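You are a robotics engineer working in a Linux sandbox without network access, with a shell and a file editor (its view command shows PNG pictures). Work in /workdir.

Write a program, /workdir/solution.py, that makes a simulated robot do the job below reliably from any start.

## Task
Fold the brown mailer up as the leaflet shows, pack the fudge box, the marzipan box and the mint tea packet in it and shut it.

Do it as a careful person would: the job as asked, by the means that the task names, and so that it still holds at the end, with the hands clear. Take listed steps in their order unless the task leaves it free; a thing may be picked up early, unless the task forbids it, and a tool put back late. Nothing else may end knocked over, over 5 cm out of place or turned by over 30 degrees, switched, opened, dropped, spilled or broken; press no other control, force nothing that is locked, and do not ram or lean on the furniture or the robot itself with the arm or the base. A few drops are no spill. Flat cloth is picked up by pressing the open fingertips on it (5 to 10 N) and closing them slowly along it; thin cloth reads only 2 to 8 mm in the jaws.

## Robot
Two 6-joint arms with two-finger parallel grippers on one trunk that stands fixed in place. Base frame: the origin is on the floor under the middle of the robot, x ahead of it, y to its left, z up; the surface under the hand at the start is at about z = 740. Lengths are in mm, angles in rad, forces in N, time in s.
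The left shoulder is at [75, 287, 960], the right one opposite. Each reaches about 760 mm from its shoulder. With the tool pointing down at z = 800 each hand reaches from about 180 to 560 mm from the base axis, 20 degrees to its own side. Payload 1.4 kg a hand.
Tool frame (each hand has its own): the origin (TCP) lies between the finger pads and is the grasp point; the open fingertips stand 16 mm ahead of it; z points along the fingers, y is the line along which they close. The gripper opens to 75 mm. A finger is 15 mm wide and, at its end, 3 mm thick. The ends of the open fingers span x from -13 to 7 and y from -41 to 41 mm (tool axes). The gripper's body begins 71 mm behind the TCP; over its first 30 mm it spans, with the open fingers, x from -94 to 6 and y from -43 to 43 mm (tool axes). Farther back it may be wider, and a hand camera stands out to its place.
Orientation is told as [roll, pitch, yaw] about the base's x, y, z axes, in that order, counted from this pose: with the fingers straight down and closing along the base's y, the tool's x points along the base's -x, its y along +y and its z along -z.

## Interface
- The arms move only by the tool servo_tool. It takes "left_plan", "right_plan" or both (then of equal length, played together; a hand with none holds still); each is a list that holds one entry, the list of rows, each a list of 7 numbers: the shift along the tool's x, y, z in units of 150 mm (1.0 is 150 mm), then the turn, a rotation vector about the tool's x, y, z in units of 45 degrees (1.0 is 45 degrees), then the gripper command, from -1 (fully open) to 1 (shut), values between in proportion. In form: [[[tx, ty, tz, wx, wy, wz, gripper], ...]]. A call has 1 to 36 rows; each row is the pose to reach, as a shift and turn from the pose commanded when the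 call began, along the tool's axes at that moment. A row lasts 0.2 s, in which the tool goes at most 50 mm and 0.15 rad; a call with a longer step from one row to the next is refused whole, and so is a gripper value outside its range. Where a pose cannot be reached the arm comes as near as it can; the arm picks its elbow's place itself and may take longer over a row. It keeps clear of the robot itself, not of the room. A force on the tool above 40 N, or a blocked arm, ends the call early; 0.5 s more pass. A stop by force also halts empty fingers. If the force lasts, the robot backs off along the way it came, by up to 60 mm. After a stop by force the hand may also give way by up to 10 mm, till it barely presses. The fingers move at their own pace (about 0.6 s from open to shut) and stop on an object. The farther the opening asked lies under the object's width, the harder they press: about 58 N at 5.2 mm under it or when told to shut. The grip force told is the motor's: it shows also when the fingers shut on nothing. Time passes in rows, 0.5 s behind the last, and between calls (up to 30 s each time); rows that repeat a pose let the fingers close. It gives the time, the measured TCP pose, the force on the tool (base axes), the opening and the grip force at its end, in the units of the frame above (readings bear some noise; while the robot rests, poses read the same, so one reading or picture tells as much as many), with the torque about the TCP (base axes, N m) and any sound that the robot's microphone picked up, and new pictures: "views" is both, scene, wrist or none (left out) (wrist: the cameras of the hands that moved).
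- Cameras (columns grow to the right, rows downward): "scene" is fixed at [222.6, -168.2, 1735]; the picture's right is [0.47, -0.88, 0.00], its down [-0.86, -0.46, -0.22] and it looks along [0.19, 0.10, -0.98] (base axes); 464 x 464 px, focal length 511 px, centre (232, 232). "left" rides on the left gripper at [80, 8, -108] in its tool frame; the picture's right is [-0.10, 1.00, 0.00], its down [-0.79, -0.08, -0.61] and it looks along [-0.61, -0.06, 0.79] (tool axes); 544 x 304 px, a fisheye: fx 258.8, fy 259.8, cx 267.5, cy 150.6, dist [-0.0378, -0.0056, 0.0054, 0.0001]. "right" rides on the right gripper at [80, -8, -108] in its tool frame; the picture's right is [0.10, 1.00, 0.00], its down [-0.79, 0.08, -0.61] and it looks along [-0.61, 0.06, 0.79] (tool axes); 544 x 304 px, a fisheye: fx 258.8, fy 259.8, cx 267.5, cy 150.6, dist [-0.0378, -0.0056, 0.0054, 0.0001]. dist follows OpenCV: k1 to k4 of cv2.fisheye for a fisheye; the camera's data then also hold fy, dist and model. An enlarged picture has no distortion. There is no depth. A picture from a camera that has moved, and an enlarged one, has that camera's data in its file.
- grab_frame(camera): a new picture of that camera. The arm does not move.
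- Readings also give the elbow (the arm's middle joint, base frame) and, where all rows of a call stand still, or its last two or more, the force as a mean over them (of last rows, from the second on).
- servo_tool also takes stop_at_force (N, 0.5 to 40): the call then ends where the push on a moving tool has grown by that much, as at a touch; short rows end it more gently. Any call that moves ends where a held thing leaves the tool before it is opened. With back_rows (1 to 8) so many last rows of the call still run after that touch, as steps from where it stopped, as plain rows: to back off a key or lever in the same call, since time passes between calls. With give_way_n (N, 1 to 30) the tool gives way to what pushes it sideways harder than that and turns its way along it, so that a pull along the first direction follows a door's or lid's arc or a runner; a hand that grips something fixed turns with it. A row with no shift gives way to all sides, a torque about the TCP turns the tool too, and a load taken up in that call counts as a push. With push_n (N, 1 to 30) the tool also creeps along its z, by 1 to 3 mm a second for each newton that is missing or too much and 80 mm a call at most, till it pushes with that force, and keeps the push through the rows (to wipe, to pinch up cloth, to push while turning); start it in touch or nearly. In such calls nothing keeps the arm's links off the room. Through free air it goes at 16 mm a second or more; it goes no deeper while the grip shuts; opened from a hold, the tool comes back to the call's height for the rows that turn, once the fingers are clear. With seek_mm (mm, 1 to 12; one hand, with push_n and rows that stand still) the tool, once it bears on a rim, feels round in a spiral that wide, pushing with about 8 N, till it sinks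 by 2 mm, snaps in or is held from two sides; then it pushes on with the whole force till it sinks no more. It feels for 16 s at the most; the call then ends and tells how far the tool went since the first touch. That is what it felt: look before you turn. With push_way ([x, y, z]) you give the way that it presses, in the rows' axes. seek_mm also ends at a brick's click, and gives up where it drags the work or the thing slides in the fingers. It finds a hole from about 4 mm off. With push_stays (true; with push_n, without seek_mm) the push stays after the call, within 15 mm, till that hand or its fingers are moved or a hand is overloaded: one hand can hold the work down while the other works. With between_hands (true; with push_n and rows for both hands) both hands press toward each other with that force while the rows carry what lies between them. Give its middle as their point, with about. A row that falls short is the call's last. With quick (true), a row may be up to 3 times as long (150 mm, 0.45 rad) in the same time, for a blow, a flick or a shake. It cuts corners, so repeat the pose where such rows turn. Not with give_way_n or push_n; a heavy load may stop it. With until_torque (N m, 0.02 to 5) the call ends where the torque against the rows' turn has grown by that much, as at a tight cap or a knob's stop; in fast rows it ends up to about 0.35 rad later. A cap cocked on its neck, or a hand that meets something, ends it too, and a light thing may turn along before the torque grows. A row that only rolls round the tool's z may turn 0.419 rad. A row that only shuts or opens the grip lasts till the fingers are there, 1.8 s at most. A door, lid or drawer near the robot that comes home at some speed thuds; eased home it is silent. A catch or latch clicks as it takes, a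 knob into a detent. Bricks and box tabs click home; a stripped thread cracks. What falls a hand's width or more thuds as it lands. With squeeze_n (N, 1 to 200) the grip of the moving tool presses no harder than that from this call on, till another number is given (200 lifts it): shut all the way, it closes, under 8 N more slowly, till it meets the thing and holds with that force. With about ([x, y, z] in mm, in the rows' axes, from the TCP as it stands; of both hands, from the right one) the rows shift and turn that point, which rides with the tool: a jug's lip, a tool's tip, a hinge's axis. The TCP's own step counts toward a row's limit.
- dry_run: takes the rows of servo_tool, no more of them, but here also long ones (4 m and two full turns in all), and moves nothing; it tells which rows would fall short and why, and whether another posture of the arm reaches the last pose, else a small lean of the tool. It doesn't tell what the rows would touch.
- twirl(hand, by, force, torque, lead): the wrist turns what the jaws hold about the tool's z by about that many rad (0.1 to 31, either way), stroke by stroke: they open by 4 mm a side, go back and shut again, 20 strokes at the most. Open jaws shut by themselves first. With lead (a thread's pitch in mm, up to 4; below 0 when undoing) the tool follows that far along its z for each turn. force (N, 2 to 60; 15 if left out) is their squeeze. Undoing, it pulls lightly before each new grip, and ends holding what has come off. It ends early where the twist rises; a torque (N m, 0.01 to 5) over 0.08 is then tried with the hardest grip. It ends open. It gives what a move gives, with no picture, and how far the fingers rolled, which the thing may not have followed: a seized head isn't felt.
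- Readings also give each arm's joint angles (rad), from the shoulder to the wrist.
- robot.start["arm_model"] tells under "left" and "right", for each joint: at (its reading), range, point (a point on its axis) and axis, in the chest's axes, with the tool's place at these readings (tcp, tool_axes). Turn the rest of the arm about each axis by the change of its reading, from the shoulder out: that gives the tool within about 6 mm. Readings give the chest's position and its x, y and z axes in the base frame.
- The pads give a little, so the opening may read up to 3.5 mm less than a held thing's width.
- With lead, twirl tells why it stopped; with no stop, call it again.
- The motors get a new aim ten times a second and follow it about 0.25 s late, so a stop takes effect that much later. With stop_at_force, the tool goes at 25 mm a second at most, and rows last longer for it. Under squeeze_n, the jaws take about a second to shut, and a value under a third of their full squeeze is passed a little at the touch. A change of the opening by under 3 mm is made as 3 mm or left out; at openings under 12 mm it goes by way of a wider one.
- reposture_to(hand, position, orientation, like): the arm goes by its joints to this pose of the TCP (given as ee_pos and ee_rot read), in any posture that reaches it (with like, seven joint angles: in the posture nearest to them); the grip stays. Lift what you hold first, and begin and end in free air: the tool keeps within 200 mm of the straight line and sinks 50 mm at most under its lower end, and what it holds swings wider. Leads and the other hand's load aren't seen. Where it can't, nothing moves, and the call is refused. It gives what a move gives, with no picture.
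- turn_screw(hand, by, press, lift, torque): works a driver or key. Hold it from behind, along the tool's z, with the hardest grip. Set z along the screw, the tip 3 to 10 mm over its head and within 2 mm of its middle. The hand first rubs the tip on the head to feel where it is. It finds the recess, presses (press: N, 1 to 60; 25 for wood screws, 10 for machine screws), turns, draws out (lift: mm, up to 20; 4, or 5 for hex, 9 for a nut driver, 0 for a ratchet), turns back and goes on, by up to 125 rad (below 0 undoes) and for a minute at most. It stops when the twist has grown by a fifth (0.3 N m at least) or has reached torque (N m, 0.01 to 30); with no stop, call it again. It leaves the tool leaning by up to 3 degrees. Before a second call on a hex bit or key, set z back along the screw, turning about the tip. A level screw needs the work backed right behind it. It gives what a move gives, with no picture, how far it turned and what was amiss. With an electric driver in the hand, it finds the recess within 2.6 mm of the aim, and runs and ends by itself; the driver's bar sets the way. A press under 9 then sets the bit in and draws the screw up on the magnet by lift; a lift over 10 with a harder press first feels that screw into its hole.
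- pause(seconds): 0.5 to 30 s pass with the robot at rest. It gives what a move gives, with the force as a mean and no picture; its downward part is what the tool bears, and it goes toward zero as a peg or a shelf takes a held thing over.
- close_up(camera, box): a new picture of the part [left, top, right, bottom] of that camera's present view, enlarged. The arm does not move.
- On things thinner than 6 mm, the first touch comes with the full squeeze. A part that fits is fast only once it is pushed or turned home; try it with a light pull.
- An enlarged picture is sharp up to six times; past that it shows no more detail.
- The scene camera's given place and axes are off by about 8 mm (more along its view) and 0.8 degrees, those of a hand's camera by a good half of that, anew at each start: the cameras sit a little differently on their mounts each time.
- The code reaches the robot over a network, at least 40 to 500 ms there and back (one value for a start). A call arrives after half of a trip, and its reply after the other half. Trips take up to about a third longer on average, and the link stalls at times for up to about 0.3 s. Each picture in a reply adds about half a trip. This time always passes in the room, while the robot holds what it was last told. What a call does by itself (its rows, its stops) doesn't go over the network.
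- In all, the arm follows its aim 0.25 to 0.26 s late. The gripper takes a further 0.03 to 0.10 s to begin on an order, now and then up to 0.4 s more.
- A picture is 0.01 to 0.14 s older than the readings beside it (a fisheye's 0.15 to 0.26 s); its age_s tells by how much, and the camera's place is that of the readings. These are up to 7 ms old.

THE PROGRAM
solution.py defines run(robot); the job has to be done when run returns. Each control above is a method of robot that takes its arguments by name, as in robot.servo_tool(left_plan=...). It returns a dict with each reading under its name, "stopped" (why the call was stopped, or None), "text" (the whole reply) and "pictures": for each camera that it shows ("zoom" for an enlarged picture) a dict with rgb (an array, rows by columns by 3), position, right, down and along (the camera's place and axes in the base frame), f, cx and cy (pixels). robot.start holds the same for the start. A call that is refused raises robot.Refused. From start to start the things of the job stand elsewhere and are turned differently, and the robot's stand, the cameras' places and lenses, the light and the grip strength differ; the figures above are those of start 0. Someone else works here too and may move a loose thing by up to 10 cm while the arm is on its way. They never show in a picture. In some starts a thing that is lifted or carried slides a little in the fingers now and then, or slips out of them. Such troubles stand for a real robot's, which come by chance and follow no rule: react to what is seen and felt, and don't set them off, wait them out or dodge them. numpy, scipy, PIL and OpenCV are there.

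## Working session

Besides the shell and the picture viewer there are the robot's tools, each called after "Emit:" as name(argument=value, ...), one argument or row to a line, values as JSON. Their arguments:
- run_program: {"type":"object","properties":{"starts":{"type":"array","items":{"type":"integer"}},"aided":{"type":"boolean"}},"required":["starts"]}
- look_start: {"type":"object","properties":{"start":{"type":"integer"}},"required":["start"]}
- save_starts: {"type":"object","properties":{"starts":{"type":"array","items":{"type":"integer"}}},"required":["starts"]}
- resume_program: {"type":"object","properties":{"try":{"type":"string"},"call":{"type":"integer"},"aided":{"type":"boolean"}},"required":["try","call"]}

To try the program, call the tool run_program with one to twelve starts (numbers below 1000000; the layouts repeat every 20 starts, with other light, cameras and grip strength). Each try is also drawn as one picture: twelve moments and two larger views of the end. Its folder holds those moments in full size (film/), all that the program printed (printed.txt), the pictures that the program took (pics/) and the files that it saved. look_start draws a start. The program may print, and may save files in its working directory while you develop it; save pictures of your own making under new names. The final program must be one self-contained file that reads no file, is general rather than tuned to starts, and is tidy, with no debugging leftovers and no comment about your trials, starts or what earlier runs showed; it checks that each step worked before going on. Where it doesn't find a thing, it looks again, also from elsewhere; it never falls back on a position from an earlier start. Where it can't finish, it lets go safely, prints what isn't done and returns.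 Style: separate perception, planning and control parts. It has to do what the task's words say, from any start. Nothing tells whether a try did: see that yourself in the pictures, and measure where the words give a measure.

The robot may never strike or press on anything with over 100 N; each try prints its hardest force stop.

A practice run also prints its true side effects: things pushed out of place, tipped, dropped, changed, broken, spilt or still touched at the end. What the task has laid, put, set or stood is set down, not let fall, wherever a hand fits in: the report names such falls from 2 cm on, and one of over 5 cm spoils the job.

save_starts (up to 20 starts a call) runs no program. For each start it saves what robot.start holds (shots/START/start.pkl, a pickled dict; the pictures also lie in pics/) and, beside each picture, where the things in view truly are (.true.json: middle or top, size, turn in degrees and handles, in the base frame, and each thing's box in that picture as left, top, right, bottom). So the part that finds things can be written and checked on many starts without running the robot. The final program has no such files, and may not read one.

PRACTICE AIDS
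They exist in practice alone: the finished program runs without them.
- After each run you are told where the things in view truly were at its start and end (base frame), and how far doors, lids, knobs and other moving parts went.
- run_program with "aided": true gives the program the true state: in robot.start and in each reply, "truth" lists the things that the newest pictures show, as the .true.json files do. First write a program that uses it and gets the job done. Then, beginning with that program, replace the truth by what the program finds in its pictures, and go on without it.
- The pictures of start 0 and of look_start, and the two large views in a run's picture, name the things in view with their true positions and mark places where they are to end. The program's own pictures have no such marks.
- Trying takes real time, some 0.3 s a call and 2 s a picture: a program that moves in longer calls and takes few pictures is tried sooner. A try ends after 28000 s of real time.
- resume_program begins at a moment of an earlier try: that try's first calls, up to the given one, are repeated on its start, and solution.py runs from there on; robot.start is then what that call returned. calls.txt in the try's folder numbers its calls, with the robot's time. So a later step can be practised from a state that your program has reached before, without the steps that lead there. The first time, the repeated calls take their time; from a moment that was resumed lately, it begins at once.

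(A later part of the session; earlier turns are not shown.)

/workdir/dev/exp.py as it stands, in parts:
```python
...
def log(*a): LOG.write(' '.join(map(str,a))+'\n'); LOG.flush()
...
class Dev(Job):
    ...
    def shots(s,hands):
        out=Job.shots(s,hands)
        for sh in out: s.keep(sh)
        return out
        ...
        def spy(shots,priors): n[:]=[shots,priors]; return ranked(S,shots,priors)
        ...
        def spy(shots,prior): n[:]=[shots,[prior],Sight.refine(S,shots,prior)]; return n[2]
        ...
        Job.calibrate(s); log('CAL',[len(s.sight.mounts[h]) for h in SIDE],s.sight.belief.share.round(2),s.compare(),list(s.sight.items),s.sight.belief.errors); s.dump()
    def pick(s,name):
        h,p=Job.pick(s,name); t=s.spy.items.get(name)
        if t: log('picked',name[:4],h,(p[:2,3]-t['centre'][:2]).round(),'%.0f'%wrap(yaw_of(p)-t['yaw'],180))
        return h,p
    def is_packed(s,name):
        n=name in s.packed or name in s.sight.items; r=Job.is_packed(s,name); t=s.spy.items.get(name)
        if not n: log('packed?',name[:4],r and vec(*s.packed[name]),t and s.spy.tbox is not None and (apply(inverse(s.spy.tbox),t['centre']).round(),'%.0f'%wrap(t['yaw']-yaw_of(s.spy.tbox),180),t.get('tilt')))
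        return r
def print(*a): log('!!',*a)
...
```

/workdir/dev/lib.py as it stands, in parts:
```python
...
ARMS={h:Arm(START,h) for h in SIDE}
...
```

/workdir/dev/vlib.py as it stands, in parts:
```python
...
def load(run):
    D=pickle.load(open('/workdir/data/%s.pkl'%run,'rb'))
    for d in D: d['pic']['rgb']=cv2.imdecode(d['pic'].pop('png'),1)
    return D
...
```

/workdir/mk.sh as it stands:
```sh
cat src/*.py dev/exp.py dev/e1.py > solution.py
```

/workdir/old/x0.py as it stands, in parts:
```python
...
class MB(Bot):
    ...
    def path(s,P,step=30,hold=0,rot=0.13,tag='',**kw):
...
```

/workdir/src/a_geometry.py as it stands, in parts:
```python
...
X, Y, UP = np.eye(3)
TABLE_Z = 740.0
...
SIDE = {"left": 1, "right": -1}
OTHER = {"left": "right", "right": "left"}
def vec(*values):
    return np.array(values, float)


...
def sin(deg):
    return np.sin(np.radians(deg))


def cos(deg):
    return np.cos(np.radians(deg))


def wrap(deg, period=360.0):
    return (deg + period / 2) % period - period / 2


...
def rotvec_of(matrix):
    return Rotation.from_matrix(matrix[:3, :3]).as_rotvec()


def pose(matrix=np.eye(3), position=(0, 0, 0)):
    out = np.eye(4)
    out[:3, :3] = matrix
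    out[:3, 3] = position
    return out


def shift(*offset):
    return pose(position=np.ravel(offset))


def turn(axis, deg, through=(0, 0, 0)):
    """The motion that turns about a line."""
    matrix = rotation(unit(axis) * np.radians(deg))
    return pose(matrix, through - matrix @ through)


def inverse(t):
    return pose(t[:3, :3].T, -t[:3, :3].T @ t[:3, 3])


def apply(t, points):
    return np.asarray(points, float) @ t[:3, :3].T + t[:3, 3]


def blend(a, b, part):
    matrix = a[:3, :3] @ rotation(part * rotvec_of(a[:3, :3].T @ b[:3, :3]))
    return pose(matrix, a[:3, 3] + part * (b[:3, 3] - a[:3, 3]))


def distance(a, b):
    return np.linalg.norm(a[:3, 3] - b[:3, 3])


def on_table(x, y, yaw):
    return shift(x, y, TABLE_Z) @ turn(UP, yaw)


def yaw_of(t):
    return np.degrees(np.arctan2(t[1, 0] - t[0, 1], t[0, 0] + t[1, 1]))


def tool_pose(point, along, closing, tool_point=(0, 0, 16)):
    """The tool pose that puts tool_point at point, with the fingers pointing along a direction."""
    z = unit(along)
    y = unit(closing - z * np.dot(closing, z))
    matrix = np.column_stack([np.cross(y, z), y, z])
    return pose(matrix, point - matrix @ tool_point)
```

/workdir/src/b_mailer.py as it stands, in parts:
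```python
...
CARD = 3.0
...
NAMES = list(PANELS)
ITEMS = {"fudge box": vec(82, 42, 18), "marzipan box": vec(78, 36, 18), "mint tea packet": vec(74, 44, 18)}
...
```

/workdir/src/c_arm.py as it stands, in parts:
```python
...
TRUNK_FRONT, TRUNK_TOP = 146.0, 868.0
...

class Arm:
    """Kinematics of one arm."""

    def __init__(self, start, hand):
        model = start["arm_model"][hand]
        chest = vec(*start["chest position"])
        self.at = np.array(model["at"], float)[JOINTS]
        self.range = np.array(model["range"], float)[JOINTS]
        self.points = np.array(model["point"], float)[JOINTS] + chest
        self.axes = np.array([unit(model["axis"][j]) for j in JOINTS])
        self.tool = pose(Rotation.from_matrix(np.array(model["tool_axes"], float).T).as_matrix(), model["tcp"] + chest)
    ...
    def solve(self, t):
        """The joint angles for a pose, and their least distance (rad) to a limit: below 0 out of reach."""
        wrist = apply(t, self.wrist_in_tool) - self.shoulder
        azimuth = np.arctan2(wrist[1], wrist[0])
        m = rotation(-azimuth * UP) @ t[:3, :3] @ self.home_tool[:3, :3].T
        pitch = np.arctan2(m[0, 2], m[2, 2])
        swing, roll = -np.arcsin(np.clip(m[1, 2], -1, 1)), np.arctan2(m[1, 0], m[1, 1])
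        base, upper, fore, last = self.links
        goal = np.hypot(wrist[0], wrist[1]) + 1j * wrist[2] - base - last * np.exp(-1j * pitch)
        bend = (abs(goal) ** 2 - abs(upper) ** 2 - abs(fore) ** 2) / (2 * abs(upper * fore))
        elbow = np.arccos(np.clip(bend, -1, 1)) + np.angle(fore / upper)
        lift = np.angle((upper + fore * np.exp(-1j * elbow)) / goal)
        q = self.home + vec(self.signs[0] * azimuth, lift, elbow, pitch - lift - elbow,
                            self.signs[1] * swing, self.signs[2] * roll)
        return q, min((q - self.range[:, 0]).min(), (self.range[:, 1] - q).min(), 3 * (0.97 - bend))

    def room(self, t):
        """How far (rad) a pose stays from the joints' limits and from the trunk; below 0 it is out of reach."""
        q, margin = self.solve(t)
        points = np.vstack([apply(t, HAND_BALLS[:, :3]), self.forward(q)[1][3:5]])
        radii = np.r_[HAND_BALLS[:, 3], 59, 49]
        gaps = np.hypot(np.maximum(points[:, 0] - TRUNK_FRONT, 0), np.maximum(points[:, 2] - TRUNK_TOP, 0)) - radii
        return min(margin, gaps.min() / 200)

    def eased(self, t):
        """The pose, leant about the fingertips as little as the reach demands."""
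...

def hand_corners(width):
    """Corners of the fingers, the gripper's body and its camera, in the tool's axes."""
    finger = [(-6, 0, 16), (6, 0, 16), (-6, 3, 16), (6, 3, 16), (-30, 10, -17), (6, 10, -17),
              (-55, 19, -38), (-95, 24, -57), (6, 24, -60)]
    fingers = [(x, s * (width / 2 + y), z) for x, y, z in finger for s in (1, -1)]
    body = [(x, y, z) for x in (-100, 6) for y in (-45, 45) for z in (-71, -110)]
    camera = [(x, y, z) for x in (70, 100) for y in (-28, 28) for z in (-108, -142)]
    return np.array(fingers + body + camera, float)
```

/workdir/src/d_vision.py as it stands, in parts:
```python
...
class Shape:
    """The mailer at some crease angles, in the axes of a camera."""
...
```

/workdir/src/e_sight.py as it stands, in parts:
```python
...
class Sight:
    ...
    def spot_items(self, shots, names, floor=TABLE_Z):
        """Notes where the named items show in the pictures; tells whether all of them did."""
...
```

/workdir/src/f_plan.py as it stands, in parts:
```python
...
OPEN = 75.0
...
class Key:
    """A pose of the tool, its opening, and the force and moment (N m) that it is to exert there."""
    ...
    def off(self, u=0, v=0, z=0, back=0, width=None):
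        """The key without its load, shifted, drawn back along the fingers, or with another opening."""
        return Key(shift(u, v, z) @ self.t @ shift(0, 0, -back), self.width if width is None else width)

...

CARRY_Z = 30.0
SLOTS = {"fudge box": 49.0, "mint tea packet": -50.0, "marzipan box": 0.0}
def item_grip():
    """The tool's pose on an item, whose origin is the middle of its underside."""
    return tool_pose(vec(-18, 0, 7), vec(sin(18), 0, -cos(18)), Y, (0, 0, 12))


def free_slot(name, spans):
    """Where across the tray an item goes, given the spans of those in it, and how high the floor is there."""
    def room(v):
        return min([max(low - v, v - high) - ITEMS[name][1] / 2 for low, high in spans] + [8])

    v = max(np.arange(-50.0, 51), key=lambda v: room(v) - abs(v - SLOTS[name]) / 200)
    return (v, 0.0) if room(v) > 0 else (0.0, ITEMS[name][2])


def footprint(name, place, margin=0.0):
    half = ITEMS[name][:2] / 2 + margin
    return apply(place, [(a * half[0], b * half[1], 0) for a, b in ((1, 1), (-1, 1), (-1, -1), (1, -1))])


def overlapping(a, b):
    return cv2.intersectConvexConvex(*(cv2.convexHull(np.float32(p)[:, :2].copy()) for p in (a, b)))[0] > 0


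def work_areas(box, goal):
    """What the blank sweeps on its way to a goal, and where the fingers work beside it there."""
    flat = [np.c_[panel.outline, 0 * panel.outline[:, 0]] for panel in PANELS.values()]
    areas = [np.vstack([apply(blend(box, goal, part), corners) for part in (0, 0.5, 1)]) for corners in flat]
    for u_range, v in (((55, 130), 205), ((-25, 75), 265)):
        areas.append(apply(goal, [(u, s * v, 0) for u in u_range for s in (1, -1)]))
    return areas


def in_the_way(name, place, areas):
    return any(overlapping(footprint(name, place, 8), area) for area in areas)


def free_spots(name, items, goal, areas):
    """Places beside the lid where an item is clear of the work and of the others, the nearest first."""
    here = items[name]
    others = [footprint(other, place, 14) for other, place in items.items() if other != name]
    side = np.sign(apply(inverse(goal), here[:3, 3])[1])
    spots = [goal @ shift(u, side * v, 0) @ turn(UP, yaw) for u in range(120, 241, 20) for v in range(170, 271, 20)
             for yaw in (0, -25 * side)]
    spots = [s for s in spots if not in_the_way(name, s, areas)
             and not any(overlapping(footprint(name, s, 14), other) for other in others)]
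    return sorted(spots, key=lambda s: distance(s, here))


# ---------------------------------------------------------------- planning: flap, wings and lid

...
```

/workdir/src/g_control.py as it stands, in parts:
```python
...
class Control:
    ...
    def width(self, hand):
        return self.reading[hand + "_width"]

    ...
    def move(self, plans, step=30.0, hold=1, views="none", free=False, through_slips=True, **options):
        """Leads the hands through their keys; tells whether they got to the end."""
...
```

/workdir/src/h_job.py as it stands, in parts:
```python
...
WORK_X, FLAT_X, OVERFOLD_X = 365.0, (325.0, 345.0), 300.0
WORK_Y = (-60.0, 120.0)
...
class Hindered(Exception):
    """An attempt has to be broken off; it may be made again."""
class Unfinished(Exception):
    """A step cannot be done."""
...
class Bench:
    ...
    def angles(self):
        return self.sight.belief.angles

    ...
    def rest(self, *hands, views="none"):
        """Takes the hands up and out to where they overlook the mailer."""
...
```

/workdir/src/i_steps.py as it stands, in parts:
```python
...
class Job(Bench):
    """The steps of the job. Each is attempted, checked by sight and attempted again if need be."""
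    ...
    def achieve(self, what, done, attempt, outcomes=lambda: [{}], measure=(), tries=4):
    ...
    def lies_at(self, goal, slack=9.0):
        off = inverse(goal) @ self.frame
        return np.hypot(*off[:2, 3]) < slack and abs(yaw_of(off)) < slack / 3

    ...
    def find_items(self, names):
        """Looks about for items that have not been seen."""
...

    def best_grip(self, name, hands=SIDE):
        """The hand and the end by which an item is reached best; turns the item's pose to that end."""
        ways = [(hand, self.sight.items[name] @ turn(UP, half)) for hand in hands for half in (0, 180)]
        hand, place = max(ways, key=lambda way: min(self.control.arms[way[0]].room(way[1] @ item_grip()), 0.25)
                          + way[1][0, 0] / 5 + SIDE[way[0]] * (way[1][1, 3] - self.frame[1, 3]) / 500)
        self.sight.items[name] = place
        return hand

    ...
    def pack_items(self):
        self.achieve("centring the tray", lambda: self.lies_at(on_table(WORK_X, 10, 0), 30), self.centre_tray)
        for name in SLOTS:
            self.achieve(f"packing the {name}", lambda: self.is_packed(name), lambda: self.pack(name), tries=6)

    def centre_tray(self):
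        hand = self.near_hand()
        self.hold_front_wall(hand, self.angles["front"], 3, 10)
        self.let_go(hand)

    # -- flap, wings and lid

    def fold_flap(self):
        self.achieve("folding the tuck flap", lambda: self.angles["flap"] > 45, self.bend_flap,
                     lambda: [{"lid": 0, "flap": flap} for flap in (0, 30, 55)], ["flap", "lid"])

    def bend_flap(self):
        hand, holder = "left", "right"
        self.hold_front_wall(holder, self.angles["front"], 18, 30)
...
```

View /workdir/tmp/a.png

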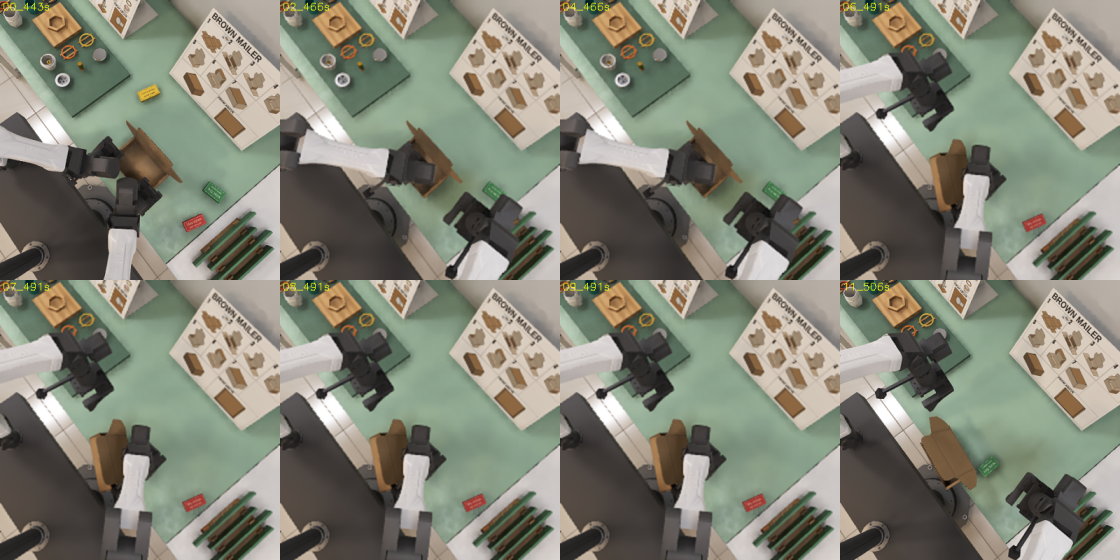

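```bash
cd /workdir && python3 - <<'E'
p='src/c_arm.py'; s=open(p).read()
a=s.index("def hand_corners")
open('dev/hc.py','w').write(s[a:])
s=s[:a]+'''def hand_gap(t, points):
    """How near the hand, at a pose of its tool, comes to some points."""
    local = apply(inverse(t), points)[:, None]
    return np.linalg.norm(local - np.clip(local, HAND_BLOCKS[:, 0], HAND_BLOCKS[:, 1]), axis=2).min()
'''
s=s.replace('''

class Arm:''','''HAND_BLOCKS = np.array([((-30, -45, -17), (6, 45, 16)), ((-55, -52, -38), (6, 52, -17)), ((-100, -56, -200), (20, 56, -38)),
                        ((0, -28, -142), (100, 28, -108))], float)


class Arm:''')
open(p,'w').write(s)

p='src/f_plan.py'; s=open(p).read()
s=s.replace('''def free_slot(''','''def best_carriage(arms, place, goal, obstacles):
    """The hand, and the item's poses from the end it is taken by to a goal, with the most reach and clearance."""
    def merit(carriage):
        hand, route = carriage
        tools = [blend(a, b, part) @ item_grip() for a, b in zip(route, route[1:]) for part in np.linspace(0, 1, 6)]
        room = min(arms[hand].room(t) for t in tools[::2])
        gap = min(hand_gap(t, obstacles) for t in tools + [shift(z * UP) @ tools[0] for z in (60, 120, 170)])
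        return min(room, 0.03) + min(room, 0.25) / 8 + min(gap, 20) / 100 + route[0][0, 0] / 100

    carriages = []
    for start in (place, place @ turn(UP, 180)):
        lifted, high = (shift(CARRY_Z * UP) @ t for t in (start, goal))
        for turned, moved in ((0.5, 0.5), (1, 0), (0, 1)):
            via = pose(blend(lifted, high, turned)[:3, :3], blend(lifted, high, moved)[:3, 3])
            carriages += [(hand, [start, lifted, via, high]) for hand in arms]
    return max(carriages, key=merit)


def free_slot(''')
open(p,'w').write(s)
E
grep -n "hand_corners" src/*.py dev/*.py | head; cat dev/lib.py; cat > tmp/c1.py <<'E'
import sys,json,pickle,time; sys.path.insert(0,'/workdir/dev')
import glob
exec(''.join(open(f).read() for f in sorted(glob.glob('/workdir/src/*.py'))))
ang={'front':89,'back':90,**{f'{s} {n}':a for s in SIDE for n,a in (('back ear',90),('front ear',90),('outer',90),('top',88),('inner',92))}}
for k in range(20):
    st=pickle.load(open(f'/workdir/shots/{k}/start.pkl','rb')); arms={h:Arm(st,h) for h in SIDE}
    T={}
    for f in glob.glob(f'/workdir/shots/{k}/pics/*.true.json'):
        d=json.load(open(f)); d=d if isinstance(d,list) else d.get('things',d)
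        for t in d: T[t['name']]=t
    frame=on_table(365,10,0); obs=Shape(frame,[ang.get(n,0) for n in NAMES]).rim[::2]; o=''
    for n in ITEMS:
        if n not in T: o+=' |%s unseen'%n[:4]; continue
        place=on_table(*T[n]['centre'][:2],T[n]['yaw']); side=np.sign(place[1,3]-10); hand='left' if side>0 else 'right'
        t0=time.time(); h,route=best_carriage({hand:arms[hand]},place,frame@shift(-25,side*205,0),obs)
        tools=[blend(a,b,p)@item_grip() for a,b in zip(route,route[1:]) for p in np.linspace(0,1,12)]
        o+=' |%s (%d,%d) y%d r%.2f g%d'%(n[:4],*place[:2,3],yaw_of(route[0]),min(arms[h].room(t) for t in tools),min(hand_gap(t,obs) for t in tools))
    print(k,'y0=%d'%T['brown mailer']['centre'][1],o)
print(time.time()-t0)
E
python3 tmp/c1.py
```

```text
dev/hc.py:1:def hand_corners(width):
dev/lib.py:11:        P=apply(k.t,hand_corners(k.width)); pts=a.forward(a.solve(k.t)[0])[1]
dev/lib.py:19:def low(keys): return [int(apply(k.t,hand_corners(k.width))[hand_corners(0)[:,2]<10,2].min()) for k in keys]
import sys,glob,pickle,os
for f in sorted(glob.glob('/workdir/src/*.py')): exec(compile(open(f).read(),f,'exec'),globals())
np.set_printoptions(precision=2,suppress=True,linewidth=200)
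START=pickle.load(open('/workdir/shots/5/start.pkl','rb'))
ARMS={h:Arm(START,h) for h in SIDE}
def margin(h,keys,box,side=None):
    m=9
    for k in keys:
        k=k.on_side(side or h).moved(box); a=ARMS[h]
        m=min(m,a.solve(k.t)[1],a.solve(a.loaded(k.t,k.force,k.at,k.moment))[1])
        P=apply(k.t,hand_corners(k.width)); pts=a.forward(a.solve(k.t)[0])[1]
        P=np.vstack([P,pts[3:5]]); r=np.r_[np.zeros(len(P)-2),59,49]
        g=np.hypot(np.maximum(P[:,0]-TRUNK_FRONT,0),np.maximum(P[:,2]-TRUNK_TOP,0))-r
        if g.min()<5: m=min(m,-0.99)
    return m
def rmap(jobs,xs=range(280,401,20),ys=(-60,0,60,120),rs=(-20,0,20)):
    print('x\\y,rot',*['%d,%d'%(y,r) for r in rs for y in ys])
    for x in xs: print(x,*[('| ' if y==ys[0] else '')+'%3d'%np.clip(100*min(margin(j[0],j[1],on_table(x,y,r),*j[2:]) for j in jobs),-99,99) for r in rs for y in ys])
def low(keys): return [int(apply(k.t,hand_corners(k.width))[hand_corners(0)[:,2]<10,2].min()) for k in keys]
def box_cloud(lo,hi):
    g=np.stack(np.meshgrid(*[np.linspace(a,b,int((b-a)/6)+2) for a,b in zip(lo,hi)]),-1).reshape(-1,3)
    return g[((g==lo)|(g==hi)).any(1)]
BODY=np.vstack([box_cloud((-100,-45,-110),(6,45,-71)),box_cloud((70,-28,-142),(100,28,-108)),box_cloud((-80,-35,-200),(-8,35,-110))])
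def clear(k,ang,lim=12):
    P=apply(k.t,np.vstack([finger_cloud(k.width),BODY])); o={'table':P[:,2].min()}
    for n in PANELS:
        Q=apply(inverse(folded(n,ang)),P); o[n]=np.hypot(np.maximum(-inside(n,Q),0),np.maximum(abs(Q[:,2]-1.5)-1.5,0)).min()
    return {n.replace('left ','L').replace('right ','R'):int(d) for n,d in o.items() if d<lim}
from scipy.spatial import cKDTree
def gap(k1,k2):
    P,Q=[apply(k.t,np.vstack([finger_cloud(k.width),BODY])) for k in (k1,k2)]
    return int(cKDTree(P).query(Q)[0].min())
0 y0=-45  |fudg (508,228) y-31 r0.15 g16 |marz (251,-256) y-16 r-0.06 g27 |mint (545,-277) y-86 r0.15 g22
1 y0=29  |fudg (516,246) y-25 r0.15 g19 |marz (363,-273) y38 r0.15 g27 |mint (530,-155) y-46 r0.15 g0
2 y0=41  |fudg (593,267) y-36 r0.15 g19 |marz (282,-226) y25 r-0.06 g27 |mint (597,-202) y-40 r0.15 g14
3 y0=169  |fudg (527,356) y61 r0.15 g27 |marz (283,-158) y78 r0.14 g27 |mint (540,-65) y-24 r0.15 g0
4 y0=-35  |fudg (462,206) y31 r0.15 g0 |marz (268,-323) y18 r-0.06 g27 |mint (535,-264) y-9 r0.15 g21
5 y0=24  |fudg (598,234) y-13 r0.15 g16 |marz (415,-254) y-14 r0.15 g26 |mint (544,-218) y103 r0.15 g17
6 y0=117  |fudg (489,316) y2 r0.15 g25 |marz (330,-158) y141 r-0.03 g15 |mint (574,-136) y32 r0.15 g0
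7 y0=-80  |fudg (580,123) y-66 r0.15 g0 |marz (288,-367) y-5 r-0.06 g27 |mint (508,-307) y89 r0.15 g26
8 y0=103  |fudg (491,356) y31 r0.15 g27 |marz (360,-174) y133 r-0.02 g22 |mint (566,-54) y-12 r0.15 g0
9 y0=113  |fudg (565,299) y33 r0.15 g22 |marz (415,-169) y-38 r0.15 g0 |mint (585,-213) y93 r-0.05 g16
10 y0=125  |fudg (589,270) y16 r0.15 g20 |marz (470,-220) y108 r0.15 g18 |mint (611,-172) y5 r0.14 g6
11 y0=7  |fudg (536,249) y-6 r0.15 g18 |marz (294,-283) y28 r-0.06 g27 |mint (545,-217) y127 r-0.06 g17
12 y0=97  |fudg (535,305) y60 r0.15 g23 |marz (308,-214) y-78 r0.14 g27 |mint (496,-128) y15 r0.15 g0
13 y0=97  |fudg (485,295) y16 r0.15 g24 |marz (394,-239) y25 r0.15 g26 |mint (445,-132) y-24 r0.15 g0
14 y0=0  |fudg (493,189) y-62 r0.15 g0 |marz (529,-185) y-33 r0.15 g0 |mint (635,-224) y-25 r-0.18 g16
15 y0=115  |fudg (471,314) y-77 r0.15 g26 |marz (359,-109) y-67 r0.15 g0 |mint (455,-166) y0 r0.15 g0
16 y0=8  |fudg (430,204) y-57 r0.15 g0 |marz (438,-231) y13 r0.15 g21 |mint (538,-221) y-44 r0.15 g0
17 y0=-32  |fudg (329,350) y2 r0.05 g27 |marz (629,-128) y79 r-1.03 g0 |mint (623,-234) y4 r0.15 g17
18 y0=17  |fudg (450,346) y5 r0.15 g27 |marz (438,-219) y7 r0.15 g19 |mint (623,-167) y22 r0.05 g5
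19 y0=92  |fudg (516,329) y-89 r0.15 g26 |marz (465,-176) y3 r0.15 g0 |mint (355,-215) y36 r0.15 g27
0.04321432113647461
```

```bash
cd /workdir && cat dev/hc.py >> dev/lib.py && rm dev/hc.py && cat > tmp/c2.py <<'E'
exec(open('/workdir/dev/lib.py').read())
a=ARMS['right']; print(a.range.T, a.links)
for x,y,yaw in ((251,-256,-16),(251,-256,164),(288,-367,-5),(282,-226,25),(629,-128,79),(635,-224,-25)):
  for pitch in (18,0,36):
    g=tool_pose(vec(-18, 0, 7), vec(sin(pitch), 0, -cos(pitch)), Y, (0, 0, 12))
    t=on_table(x,y,yaw)@g; q,m=a.solve(t); e=a.eased(t); print(x,y,yaw,pitch,q,'%.2f %.2f'%(m,a.room(t)),'%.0f'%np.degrees(np.linalg.norm(rotvec_of(inverse(t)@e))))
E
python3 tmp/c2.py
```

```text
[[-2.58 -1.54  0.03 -1.54  0.03 -2.06]
 [ 3.02  2.06  3.05  1.54  3.11  2.06]] [ 20.04 +40.9j   -0.05+263.98j 245.01 +60.j     0.05 -73.94j]
251 -256 -16 18 [ 0.32  0.04  2.85 -0.01  1.74  0.57] 0.21 -0.06 27
251 -256 -16 0 [0.17 0.26 2.57 0.3  1.57 0.45] 0.48 -0.06 12
251 -256 -16 36 [ 0.56 -0.01  3.08 -0.38  2.03  0.74] -0.03 -0.06 0
251 -256 164 18 [ 0.16  0.32  2.47  0.64  1.44 -2.72] -0.66 -0.66 0
251 -256 164 0 [ 0.3   0.13  2.76  0.25  1.57 -2.56] -0.50 -0.50 36
251 -256 164 36 [ 0.07  0.59  2.15  1.    1.37 -2.85] -0.79 -0.79 0
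288 -367 -5 18 [-0.32  0.16  2.71 -0.04  1.5  -0.22] 0.34 -0.06 15
288 -367 -5 0 [-0.27  0.38  2.39  0.37  1.57 -0.18] 0.67 0.05 0
288 -367 -5 36 [-0.4   0.11  3.02 -0.6   1.39 -0.25] 0.03 -0.06 33
282 -226 25 18 [ 0.3   0.15  2.73 -0.05  1.53 -0.13] 0.32 -0.06 15
282 -226 25 0 [ 0.33  0.37  2.4   0.37  1.57 -0.1 ] 0.65 0.03 0
282 -226 25 36 [ 0.25  0.1   3.05 -0.63  1.46 -0.15] 0.01 -0.06 33
629 -128 79 18 [ 0.25  1.49  0.24  1.27  1.29 -1.11] -0.95 -0.95 12
629 -128 79 0 [ 0.33  1.5   0.24  1.4   1.57 -1.05] -1.88 -1.88 21
629 -128 79 36 [ 0.16  1.52  0.24  1.14  0.99 -1.15] -0.22 -0.22 3
635 -224 -25 18 [0.16 1.49 0.24 1.15 1.75 0.57] -0.09 -0.09 3
635 -224 -25 0 [0.11 1.5  0.24 1.4  1.57 0.54] -1.75 -1.75 18
635 -224 -25 36 [0.22 1.03 1.25 0.34 1.94 0.56] 1.03 1.03 0
```

```bash
cd /workdir && python3 - <<'E'
p='src/c_arm.py'; s=open(p).read()
s=s.replace("3 * (0.97 - bend))","0.55 * (0.992 - bend))")
s=s.replace('''        gaps = np.hypot(np.maximum(points[:, 0] - TRUNK_FRONT, 0), np.maximum(points[:, 2] - TRUNK_TOP, 0)) - radii
''','''        beyond = points[:, ::2] - (TRUNK_FRONT, TRUNK_TOP)
        gaps = np.hypot(*np.maximum(beyond, 0).T) + np.minimum(beyond.max(1), 0) - radii
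''')
s=s.replace("axis=2).min()","axis=2).min(initial=100)")
open(p,'w').write(s)

p='src/f_plan.py'; s=open(p).read()
a=s.index("CARRY_Z = "); b=s.index("def free_slot(")
s=s[:a]+'''CARRY_Z, GATE_U, GATE_V = 30.0, -25.0, 205.0
PACKING_PITCH, FETCHING_PITCHES = 18.0, (18.0, 0.0, -15.0, 36.0)
SLOTS = {"fudge box": 49.0, "mint tea packet": -50.0, "marzipan box": 0.0}


def item_grip(pitch):
    """The tool's pose on an item, whose origin is the middle of its underside."""
    return tool_pose(vec(-np.clip(pitch, -18, 18), 0, 7), vec(sin(pitch), 0, -cos(pitch)), Y, (0, 0, 12))


class Carriage:
    """A grip on an item and the item's poses on its way, judged by the arm's reach and the hand's clearance."""

    def __init__(self, arm, pitch, route, obstacles):
        self.grip, self.route = item_grip(pitch), route
        tools = [blend(a, b, part) @ self.grip for a, b in zip(route[1:], route[2:]) for part in np.linspace(0, 1, 6)]
        tools += [shift(z * UP) @ route[0] @ self.grip for z in (0, 70, 120)]
        room, gap = min(arm.room(t) for t in tools[::2]), min(hand_gap(t, obstacles) for t in tools)
        self.feasible = room > -0.1 and gap > 10
        self.merit = (self.feasible + min(room, 0.05) + min(gap, 22) / 200 - abs(pitch - PACKING_PITCH) / 1000
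                      - abs(yaw_of(inverse(route[0]) @ route[-1])) / 5000)


def best_carriage(arm, place, goal, obstacles, pitches=(PACKING_PITCH,)):
    """The best way to take an item by either end and bring it, low over the table, to above a goal."""
    carriages = []
    for start in (place, place @ turn(UP, 180)):
        lifted, high = (shift(CARRY_Z * UP) @ t for t in (start, goal))
        (x, y, z), (goal_x, goal_y, _) = lifted[:3, 3], high[:3, 3]
        vias = [pose(t[:3, :3], position) for t, position in
                ((high, (x, y, z)), (lifted, (goal_x, goal_y, z)), (lifted, (x, goal_y, z)), (high, (x, goal_y, z)))]
        carriages += [Carriage(arm, pitch, [start, lifted, via, high], obstacles)
                      for via in [blend(lifted, high, 0.5)] + vias for pitch in pitches]
    return max(carriages, key=lambda carriage: carriage.merit)


'''+s[b:]
a=s.index("def free_spots("); b=s.index("# ---------------------------------------------------------------- planning: flap")
s=s[:a]+'''def free_spots(name, items, box, areas, u_range):
    """Places on an item's side of the mailer where it is clear of some areas and of the others, the nearest first."""
    here = items[name]
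    others = [footprint(other, place, 14) for other, place in items.items() if other != name]
    side = np.sign(apply(inverse(box), here[:3, 3])[1])
    spots = [box @ shift(u, side * v, 0) @ turn(UP, yaw) for u in np.arange(*u_range, 20) for v in (190, 210, 230, 250)
             for yaw in (0, -25 * side)]
    spots = [spot for spot in spots if not in_the_way(name, spot, areas)
             and not any(overlapping(footprint(name, spot, 14), other) for other in others)]
    return sorted(spots, key=lambda spot: distance(spot, here) + abs(yaw_of(inverse(box) @ spot)))


'''+s[b:]
open(p,'w').write(s)

p='src/i_steps.py'; s=open(p).read()
a=s.index("    def best_grip("); b=s.index("    def is_packed(")
s=s[:a]+'''    def hand_for(self, name):
        self.find_items([name])
        return "left" if self.sight.items[name][1, 3] > self.frame[1, 3] else "right"

    def carriage(self, name, goal, *pitches):
        obstacles = Shape(self.frame, [self.angles[crease] for crease in NAMES]).rim[::2]
        return best_carriage(self.control.arms[self.hand_for(name)], self.sight.items[name], goal,
                             obstacles[obstacles[:, 2] > TABLE_Z + 10], *pitches)

    def fetch(self, name, carriage):
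        """Takes an item after a close look at it and brings it along its route; returns the hand."""
        hand, seen, expected = self.hand_for(name), self.sight.items, carriage.route[0]
        if OTHER[hand] not in self.resting:
            self.rest(OTHER[hand])
        del seen[name]
        above = Key(expected @ carriage.grip, OPEN)
        self.move({hand: [above.off(z=170), above.off(z=60, back=25)]}, step=45, hold=2, free=True, views="wrist")
        if not self.sight.spot_items(self.shots([hand]), [name]) or distance(seen[name], expected) > 20:
            raise Hindered("it is not where it was")
        place = seen.pop(name)
        place = place @ turn(UP, 180 * (abs(yaw_of(inverse(expected) @ place)) > 90))
        key = Key(place @ carriage.grip, min(OPEN, ITEMS[name][1] + 26))
        self.move({hand: [key.off(z=30), key.off(z=2)]}, step=14)
        self.move({hand: [key.off(z=2, width=0)]}, hold=5, squeeze_n=10)
        self.carry(name, hand, [key.off(z=CARRY_Z, width=0)], step=15)
        self.carry(name, hand, [Key(t @ carriage.grip, 0) for t in carriage.route[2:]], step=30)
        return hand

    def carry(self, name, hand, keys, **options):
        self.move({hand: keys}, through_slips=False, **options)
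        if abs(self.control.width(hand) - ITEMS[name][1]) > 6:
            raise Hindered("it is not in the hand")

    def set_down_at(self, name, spots):
        """Moves an item to the first of some places to which it can be brought."""
        ways = ((spot, self.carriage(name, spot, FETCHING_PITCHES)) for spot in spots[::max(1, len(spots) // 10)])
        spot, carriage = next(((spot, way) for spot, way in ways if way.feasible), (None, None))
        if not carriage:
            raise Unfinished(f"the {name} cannot be moved")
        hand, end = self.fetch(name, carriage), Key(spot @ carriage.grip, 0)
        self.carry(name, hand, [end.off(z=2)], step=10)
        self.move({hand: [end.off(z=2, width=ITEMS[name][1] + 16)] * 2 + [end.off(z=90, width=OPEN)]}, free=True)
        self.sight.items[name] = spot

    def put_aside(self, name, goal):
        def is_clear():
            self.find_items([name])
            return not in_the_way(name, self.sight.items[name], work_areas(self.frame, goal))

        def attempt():
            self.set_down_at(name, free_spots(name, self.sight.items, goal, work_areas(self.frame, goal), (120, 221)))

        self.achieve(f"putting the {name} aside", is_clear, attempt, tries=5)

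    def pack(self, name):
        side, (v, floor) = SIDE[self.hand_for(name)], free_slot(name, self.packed.values())
        carriage = self.carriage(name, self.frame @ shift(GATE_U, side * GATE_V, 0))
        if not carriage.feasible:
            return self.set_down_at(name, free_spots(name, self.sight.items, self.frame, [], (-10, 91)))
        hand, roll = self.fetch(name, carriage), 8 * np.sign(v) * (abs(v) > 20)

        def over(u, v, z, roll=0):
            return Key(self.frame @ shift(u, v, CARD + z) @ turn(X, roll) @ carriage.grip, 0)

        self.carry(name, hand, [over(GATE_U, side * 160, CARRY_Z), over(-22, side * 155, 76), over(-15, v, 76), over(0, v, 68)])
        end = over(2, v, floor + 3 + abs(roll) * 0.35, roll)
        self.carry(name, hand, [over(2, v, 35, roll), end], step=12)
        end = end.off(width=ITEMS[name][1] + 6)
        self.move({hand: [end]}, hold=2)
        self.move({hand: [end.off(back=50), end.off(back=110)]}, free=True)

'''+s[b:]
a=s.index("    def centre_tray("); b=s.index("    # -- flap, wings and lid")
s=s[:a]+s[b:]
s=s.replace('''        self.achieve("centring the tray", lambda: self.lies_at(on_table(WORK_X, 10, 0), 30), self.centre_tray)
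''','')
open(p,'w').write(s)
p='dev/exp.py'; s=open(p).read()
a=s.index("    def pick(s"); b=s.index("    def is_packed")
s=s[:a]+'''    def fetch(s,name,c):
        t=s.spy.items.get(name); p=c.route[0]
        if t: log('fetch',name[:4],(p[:2,3]-t['centre'][:2]).round(),'%.0f'%wrap(yaw_of(p)-t['yaw'],180),'at',p[:2,3].round(),'yaw %.0f merit %.2f'%(yaw_of(p),c.merit),'pitch %.0f'%np.degrees(np.arcsin(c.grip[0,2])),'to',c.route[-1][:2,3].round())
        return Job.fetch(s,name,c)
'''+s[b:]
open(p,'w').write(s)
E
cat > tmp/c1.py <<'E'
import sys,json,pickle,time
exec(open('/workdir/dev/lib.py').read())
ang={'front':89,'back':90,**{f'{s} {n}':a for s in SIDE for n,a in (('back ear',90),('front ear',90),('outer',90),('top',88),('inner',92))}}
arms=ARMS
def fetch(items,n,box,spots,obs):
    hand='left' if items[n][1,3]>box[1,3] else 'right'
    for spot in spots[::max(1,len(spots)//10)]:
        c=best_carriage(arms[hand],items[n],spot,obs,FETCHING_PITCHES)
        if c.feasible: items[n]=spot; return '%s->(%d,%d)p%d '%(n[:4],*spot[:2,3],np.degrees(np.arcsin(c.grip[0,2])).round())
    return n[:4]+' FAIL(%d) '%len(spots)
for k in range(20):
    T={}
    for f in glob.glob(f'/workdir/shots/{k}/pics/*.true.json'):
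        d=json.load(open(f)); d=d if isinstance(d,list) else d.get('things',d)
        for t in d: T[t['name']]=t
    items={n:on_table(*T[n]['centre'][:2],T[n]['yaw']) for n in ITEMS}; m=T['brown mailer']; box=on_table(*m['centre'][:2],m['yaw']+90)
    goal=on_table(np.clip(box[0,3],*FLAT_X),np.clip(box[1,3],*WORK_Y),0); o=''; t0=time.time()
    for n in ITEMS:
        if in_the_way(n,items[n],work_areas(box,goal)): o+=fetch(items,n,goal,free_spots(n,items,goal,work_areas(box,goal),(120,221)),np.zeros((0,3)))
    frame=on_table(365,goal[1,3],0); obs=Shape(frame,[ang.get(n,0) for n in NAMES]).rim[::2]; obs=obs[obs[:,2]>750]; o+='|| '
    for n in SLOTS:
        for i in range(2):
            hand='left' if items[n][1,3]>frame[1,3] else 'right'
            c=best_carriage(arms[hand],items[n],frame@shift(GATE_U,SIDE[hand]*GATE_V,0),obs)
            if c.feasible: o+='%s ok%.2f '%(n[:4],c.merit); break
            o+=fetch(items,n,frame,free_spots(n,items,frame,[],(-10,91)),obs)
        del items[n]
    print(k,'y%d'%goal[1,3],o,'%.1fs'%(time.time()-t0))
E
python3 tmp/c1.py
```

```text
0 y-45 marz FAIL(0) || fudg ok1.15 mint ok1.13 marz->(355,-255)p-15 marz ok1.16  0.3s
1 y29 fudg->(525,239)p18 marz FAIL(0) mint->(545,-161)p18 || fudg ok1.13 mint ok1.12 marz ok1.15  0.4s
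2 y41 marz FAIL(0) || fudg ok1.13 mint ok1.09 marz->(355,-209)p0 marz ok1.16  0.3s
3 y120 fudg->(525,350)p18 || fudg ok1.15 mint FAIL(36) mint FAIL(36) marz ok1.14  3.3s
4 y-35 fudg->(465,215)p18 marz FAIL(0) || fudg ok1.16 mint ok1.16 marz->(355,-285)p-15 marz ok1.16  0.4s
5 y24 marz FAIL(0) || fudg ok1.12 mint ok1.13 marz ok1.16  0.1s
6 y117 fudg->(525,307)p18 marz FAIL(0) || fudg ok1.12 mint ok1.15 marz ok1.15  0.2s
7 y-60 || fudg ok1.04 mint ok1.14 marz->(355,-310)p0 marz ok1.16  0.3s
8 y103 fudg->(485,353)p18 marz->(485,-147)p18 mint FAIL(0) || fudg ok1.16 mint FAIL(14) mint FAIL(14) marz ok1.16  3.9s
9 y113 fudg->(565,303)p18 marz->(485,-137)p18 || fudg ok1.12 mint ok1.00 marz ok1.16  0.3s
10 y120 fudg->(565,330)p18 || fudg ok1.13 mint ok1.10 marz ok1.15  0.2s
11 y7 marz FAIL(0) || fudg ok1.16 mint->(455,-223)p0 mint ok1.15 marz ok1.02  0.3s
12 y97 marz FAIL(0) || fudg->(455,307)p0 fudg ok1.13 mint ok1.14 marz ok1.14  0.3s
13 y97 fudg->(508,287)p18 mint->(488,-153)p18 || fudg->(455,287)p0 fudg->(455,287)p0 mint ok1.16 marz ok1.16  0.6s
14 y0 fudg->(525,190)p18 || fudg ok1.12 mint->(455,-250)p36 mint ok1.16 marz FAIL(48) marz FAIL(48)  3.6s
15 y115 fudg->(505,305)p18 marz->(505,-95)p18 || fudg->(455,305)p0 fudg->(455,305)p0 mint ok1.16 marz ok1.13  0.6s
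16 y8 fudg->(465,258)p18 marz FAIL(0) || fudg ok1.16 mint FAIL(1) mint FAIL(1) marz ok1.16  0.6s
17 y-32 marz FAIL(4) || fudg ok1.16 mint ok1.06 marz FAIL(48) marz FAIL(48)  3.8s
18 y17 marz->(465,-233)p18 || fudg ok1.16 mint ok1.00 marz ok1.16  0.2s
19 y92 fudg->(525,322)p18 mint->(525,-98)p18 || fudg ok1.15 mint ok1.12 marz ok1.16  0.3s
```

```bash
cd /workdir && python3 - <<'E'
p='src/f_plan.py'; s=open(p).read()
s=s.replace("(((55, 130), 205), ((-25, 75), 265))","(((70, 120), 185), ((15, 55), 240))")
s=s.replace("for v in (190, 210, 230, 250)","for v in range(205, 286, 20)")
s=s.replace("self.feasible = room > -0.1 and gap > 10","self.feasible = room > -0.1 and gap > 10; self.room, self.gap = room, gap")
open(p,'w').write(s)
s=open('tmp/c1.py').read()
s=s.replace("(120,221)","(-60,221)").replace("    return n[:4]+' FAIL(%d) '%len(spots)","""    for pitch in FETCHING_PITCHES:
        for e in (0,180):
            t=items[n]@turn(UP,e)@item_grip(pitch); print('    ',n[:4],items[n][:2,3],pitch,int(yaw_of(items[n]@turn(UP,e))),[('%.2f'%arms[hand].room(shift(z*UP)@t),int(hand_gap(shift(z*UP)@t,obs))) for z in (0,120)]) if len(spots) else 0
    return n[:4]+' FAIL(%d) '%len(spots)""").replace("            o+=fetch(items,n,frame,free_spots(n,items,frame,[],(-10,91)),obs)","            o+=fetch(items,n,frame,free_spots(n,items,frame,[],(-10,91)),obs)\n            if 'FAIL' in o[-10:]: break")
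open('tmp/c1.py','w').write(s)
E
python3 tmp/c1.py
```

```text
0 y-45 marz->(265,-310)p-15 || fudg ok1.15 mint ok1.13 marz->(355,-310)p-15 marz ok1.16  0.4s
1 y29 fudg->(525,254)p18 mint->(545,-176)p18 || fudg ok1.14 mint ok1.12 marz ok1.15  0.4s
2 y41 marz->(283,-224)p0 || fudg ok1.13 mint ok1.09 marz->(355,-224)p0 marz ok1.16  0.4s
     mint [540. -65.] 18.0 156 [('-0.28', 70), ('-0.30', 83)]
     mint [540. -65.] 18.0 -24 [('0.13', 0), ('0.03', 24)]
     mint [540. -65.] 0.0 156 [('-0.14', 26), ('-0.14', 35)]
     mint [540. -65.] 0.0 -24 [('-0.13', 26), ('-0.23', 63)]
     mint [540. -65.] -15.0 156 [('-0.05', 0), ('-0.05', 1)]
     mint [540. -65.] -15.0 -24 [('-0.39', 75), ('-0.47', 100)]
     mint [540. -65.] 36.0 156 [('-0.43', 93), ('-0.52', 100)]
     mint [540. -65.] 36.0 -24 [('0.31', 0), ('0.22', 16)]
3 y120 fudg->(525,365)p18 || fudg ok1.16 mint FAIL(42) marz ok1.14  1.6s
4 y-35 || fudg ok1.12 mint ok1.16 marz->(355,-320)p-15 marz ok1.16  0.3s
5 y24 || fudg ok1.12 mint ok1.13 marz ok1.16  0.1s
6 y117 fudg->(505,342)p18 marz->(325,-168)p18 || fudg ok1.14 mint ok1.15 marz ok1.14  0.4s
7 y-60 || fudg ok1.04 mint ok1.14 marz->(355,-345)p0 marz ok1.16  0.3s
8 y103 marz->(365,-182)p18 mint->(565,-102)p36 || fudg ok1.15 mint ok1.12 marz ok1.16  0.4s
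9 y113 fudg->(565,318)p18 marz->(405,-172)p18 || fudg ok1.12 mint ok1.00 marz ok1.16  0.4s
10 y120 fudg->(565,345)p18 || fudg ok1.14 mint ok1.10 marz ok1.15  0.2s
11 y7 || fudg ok1.16 mint->(455,-218)p0 mint ok1.14 marz ok1.02  0.3s
12 y97 || fudg->(455,302)p0 fudg ok1.12 mint ok1.14 marz ok1.14  0.3s
13 y97 fudg->(508,302)p18 mint->(448,-128)p18 || fudg ok1.12 mint ok1.14 marz ok1.16  0.4s
     marz [ 529. -185.] 18.0 147 [('-0.34', 60), ('-0.34', 75)]
     marz [ 529. -185.] 18.0 -33 [('0.34', 0), ('0.24', 6)]
     marz [ 529. -185.] 0.0 147 [('-0.20', 15), ('-0.20', 28)]
     marz [ 529. -185.] 0.0 -33 [('0.08', 15), ('-0.11', 55)]
     marz [ 529. -185.] -15.0 147 [('-0.10', 0), ('-0.10', 0)]
     marz [ 529. -185.] -15.0 -33 [('-0.17', 64), ('-0.25', 100)]
     marz [ 529. -185.] 36.0 147 [('-0.48', 83), ('-0.55', 100)]
     marz [ 529. -185.] 36.0 -33 [('0.50', 0), ('0.41', 5)]
14 y0 fudg->(525,205)p18 || fudg ok1.12 mint->(455,-245)p36 mint ok1.16 marz FAIL(60)  1.7s
15 y115 fudg->(465,340)p18 marz->(345,-170)p18 || fudg ok1.14 mint ok1.16 marz ok1.16  0.4s
16 y8 fudg->(445,233)p18 || fudg ok1.14 mint FAIL(0) marz ok1.16  0.3s
     marz [ 629. -128.] 18.0 79 [('-0.16', 100), ('-0.26', 100)]
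     marz [ 629. -128.] 18.0 -101 [('-0.41', 100), ('-0.51', 100)]
     marz [ 629. -128.] 0.0 79 [('-0.38', 100), ('-0.48', 100)]
     marz [ 629. -128.] 0.0 -101 [('-0.18', 100), ('-0.28', 100)]
     marz [ 629. -128.] -15.0 79 [('-0.60', 100), ('-0.68', 100)]
     marz [ 629. -128.] -15.0 -101 [('-0.05', 100), ('-0.14', 100)]
     marz [ 629. -128.] 36.0 79 [('-0.03', 100), ('-0.12', 100)]
     marz [ 629. -128.] 36.0 -101 [('-0.64', 100), ('-0.72', 100)]
     marz [ 629. -128.] 18.0 79 [('-0.16', 100), ('-0.26', 100)]
     marz [ 629. -128.] 18.0 -101 [('-0.41', 100), ('-0.51', 100)]
     marz [ 629. -128.] 0.0 79 [('-0.38', 100), ('-0.48', 100)]
     marz [ 629. -128.] 0.0 -101 [('-0.18', 100), ('-0.28', 100)]
     marz [ 629. -128.] -15.0 79 [('-0.60', 100), ('-0.68', 100)]
     marz [ 629. -128.] -15.0 -101 [('-0.05', 100), ('-0.14', 100)]
     marz [ 629. -128.] 36.0 79 [('-0.03', 100), ('-0.12', 100)]
     marz [ 629. -128.] 36.0 -101 [('-0.64', 100), ('-0.72', 100)]
17 y-32 marz FAIL(41) || fudg ok1.16 mint ok1.06 marz FAIL(60)  2.6s
18 y17 || fudg ok1.16 mint ok1.00 marz ok1.15  0.1s
19 y92 fudg->(525,337)p18 || fudg ok1.16 mint ok1.15 marz ok1.16  0.2s
```

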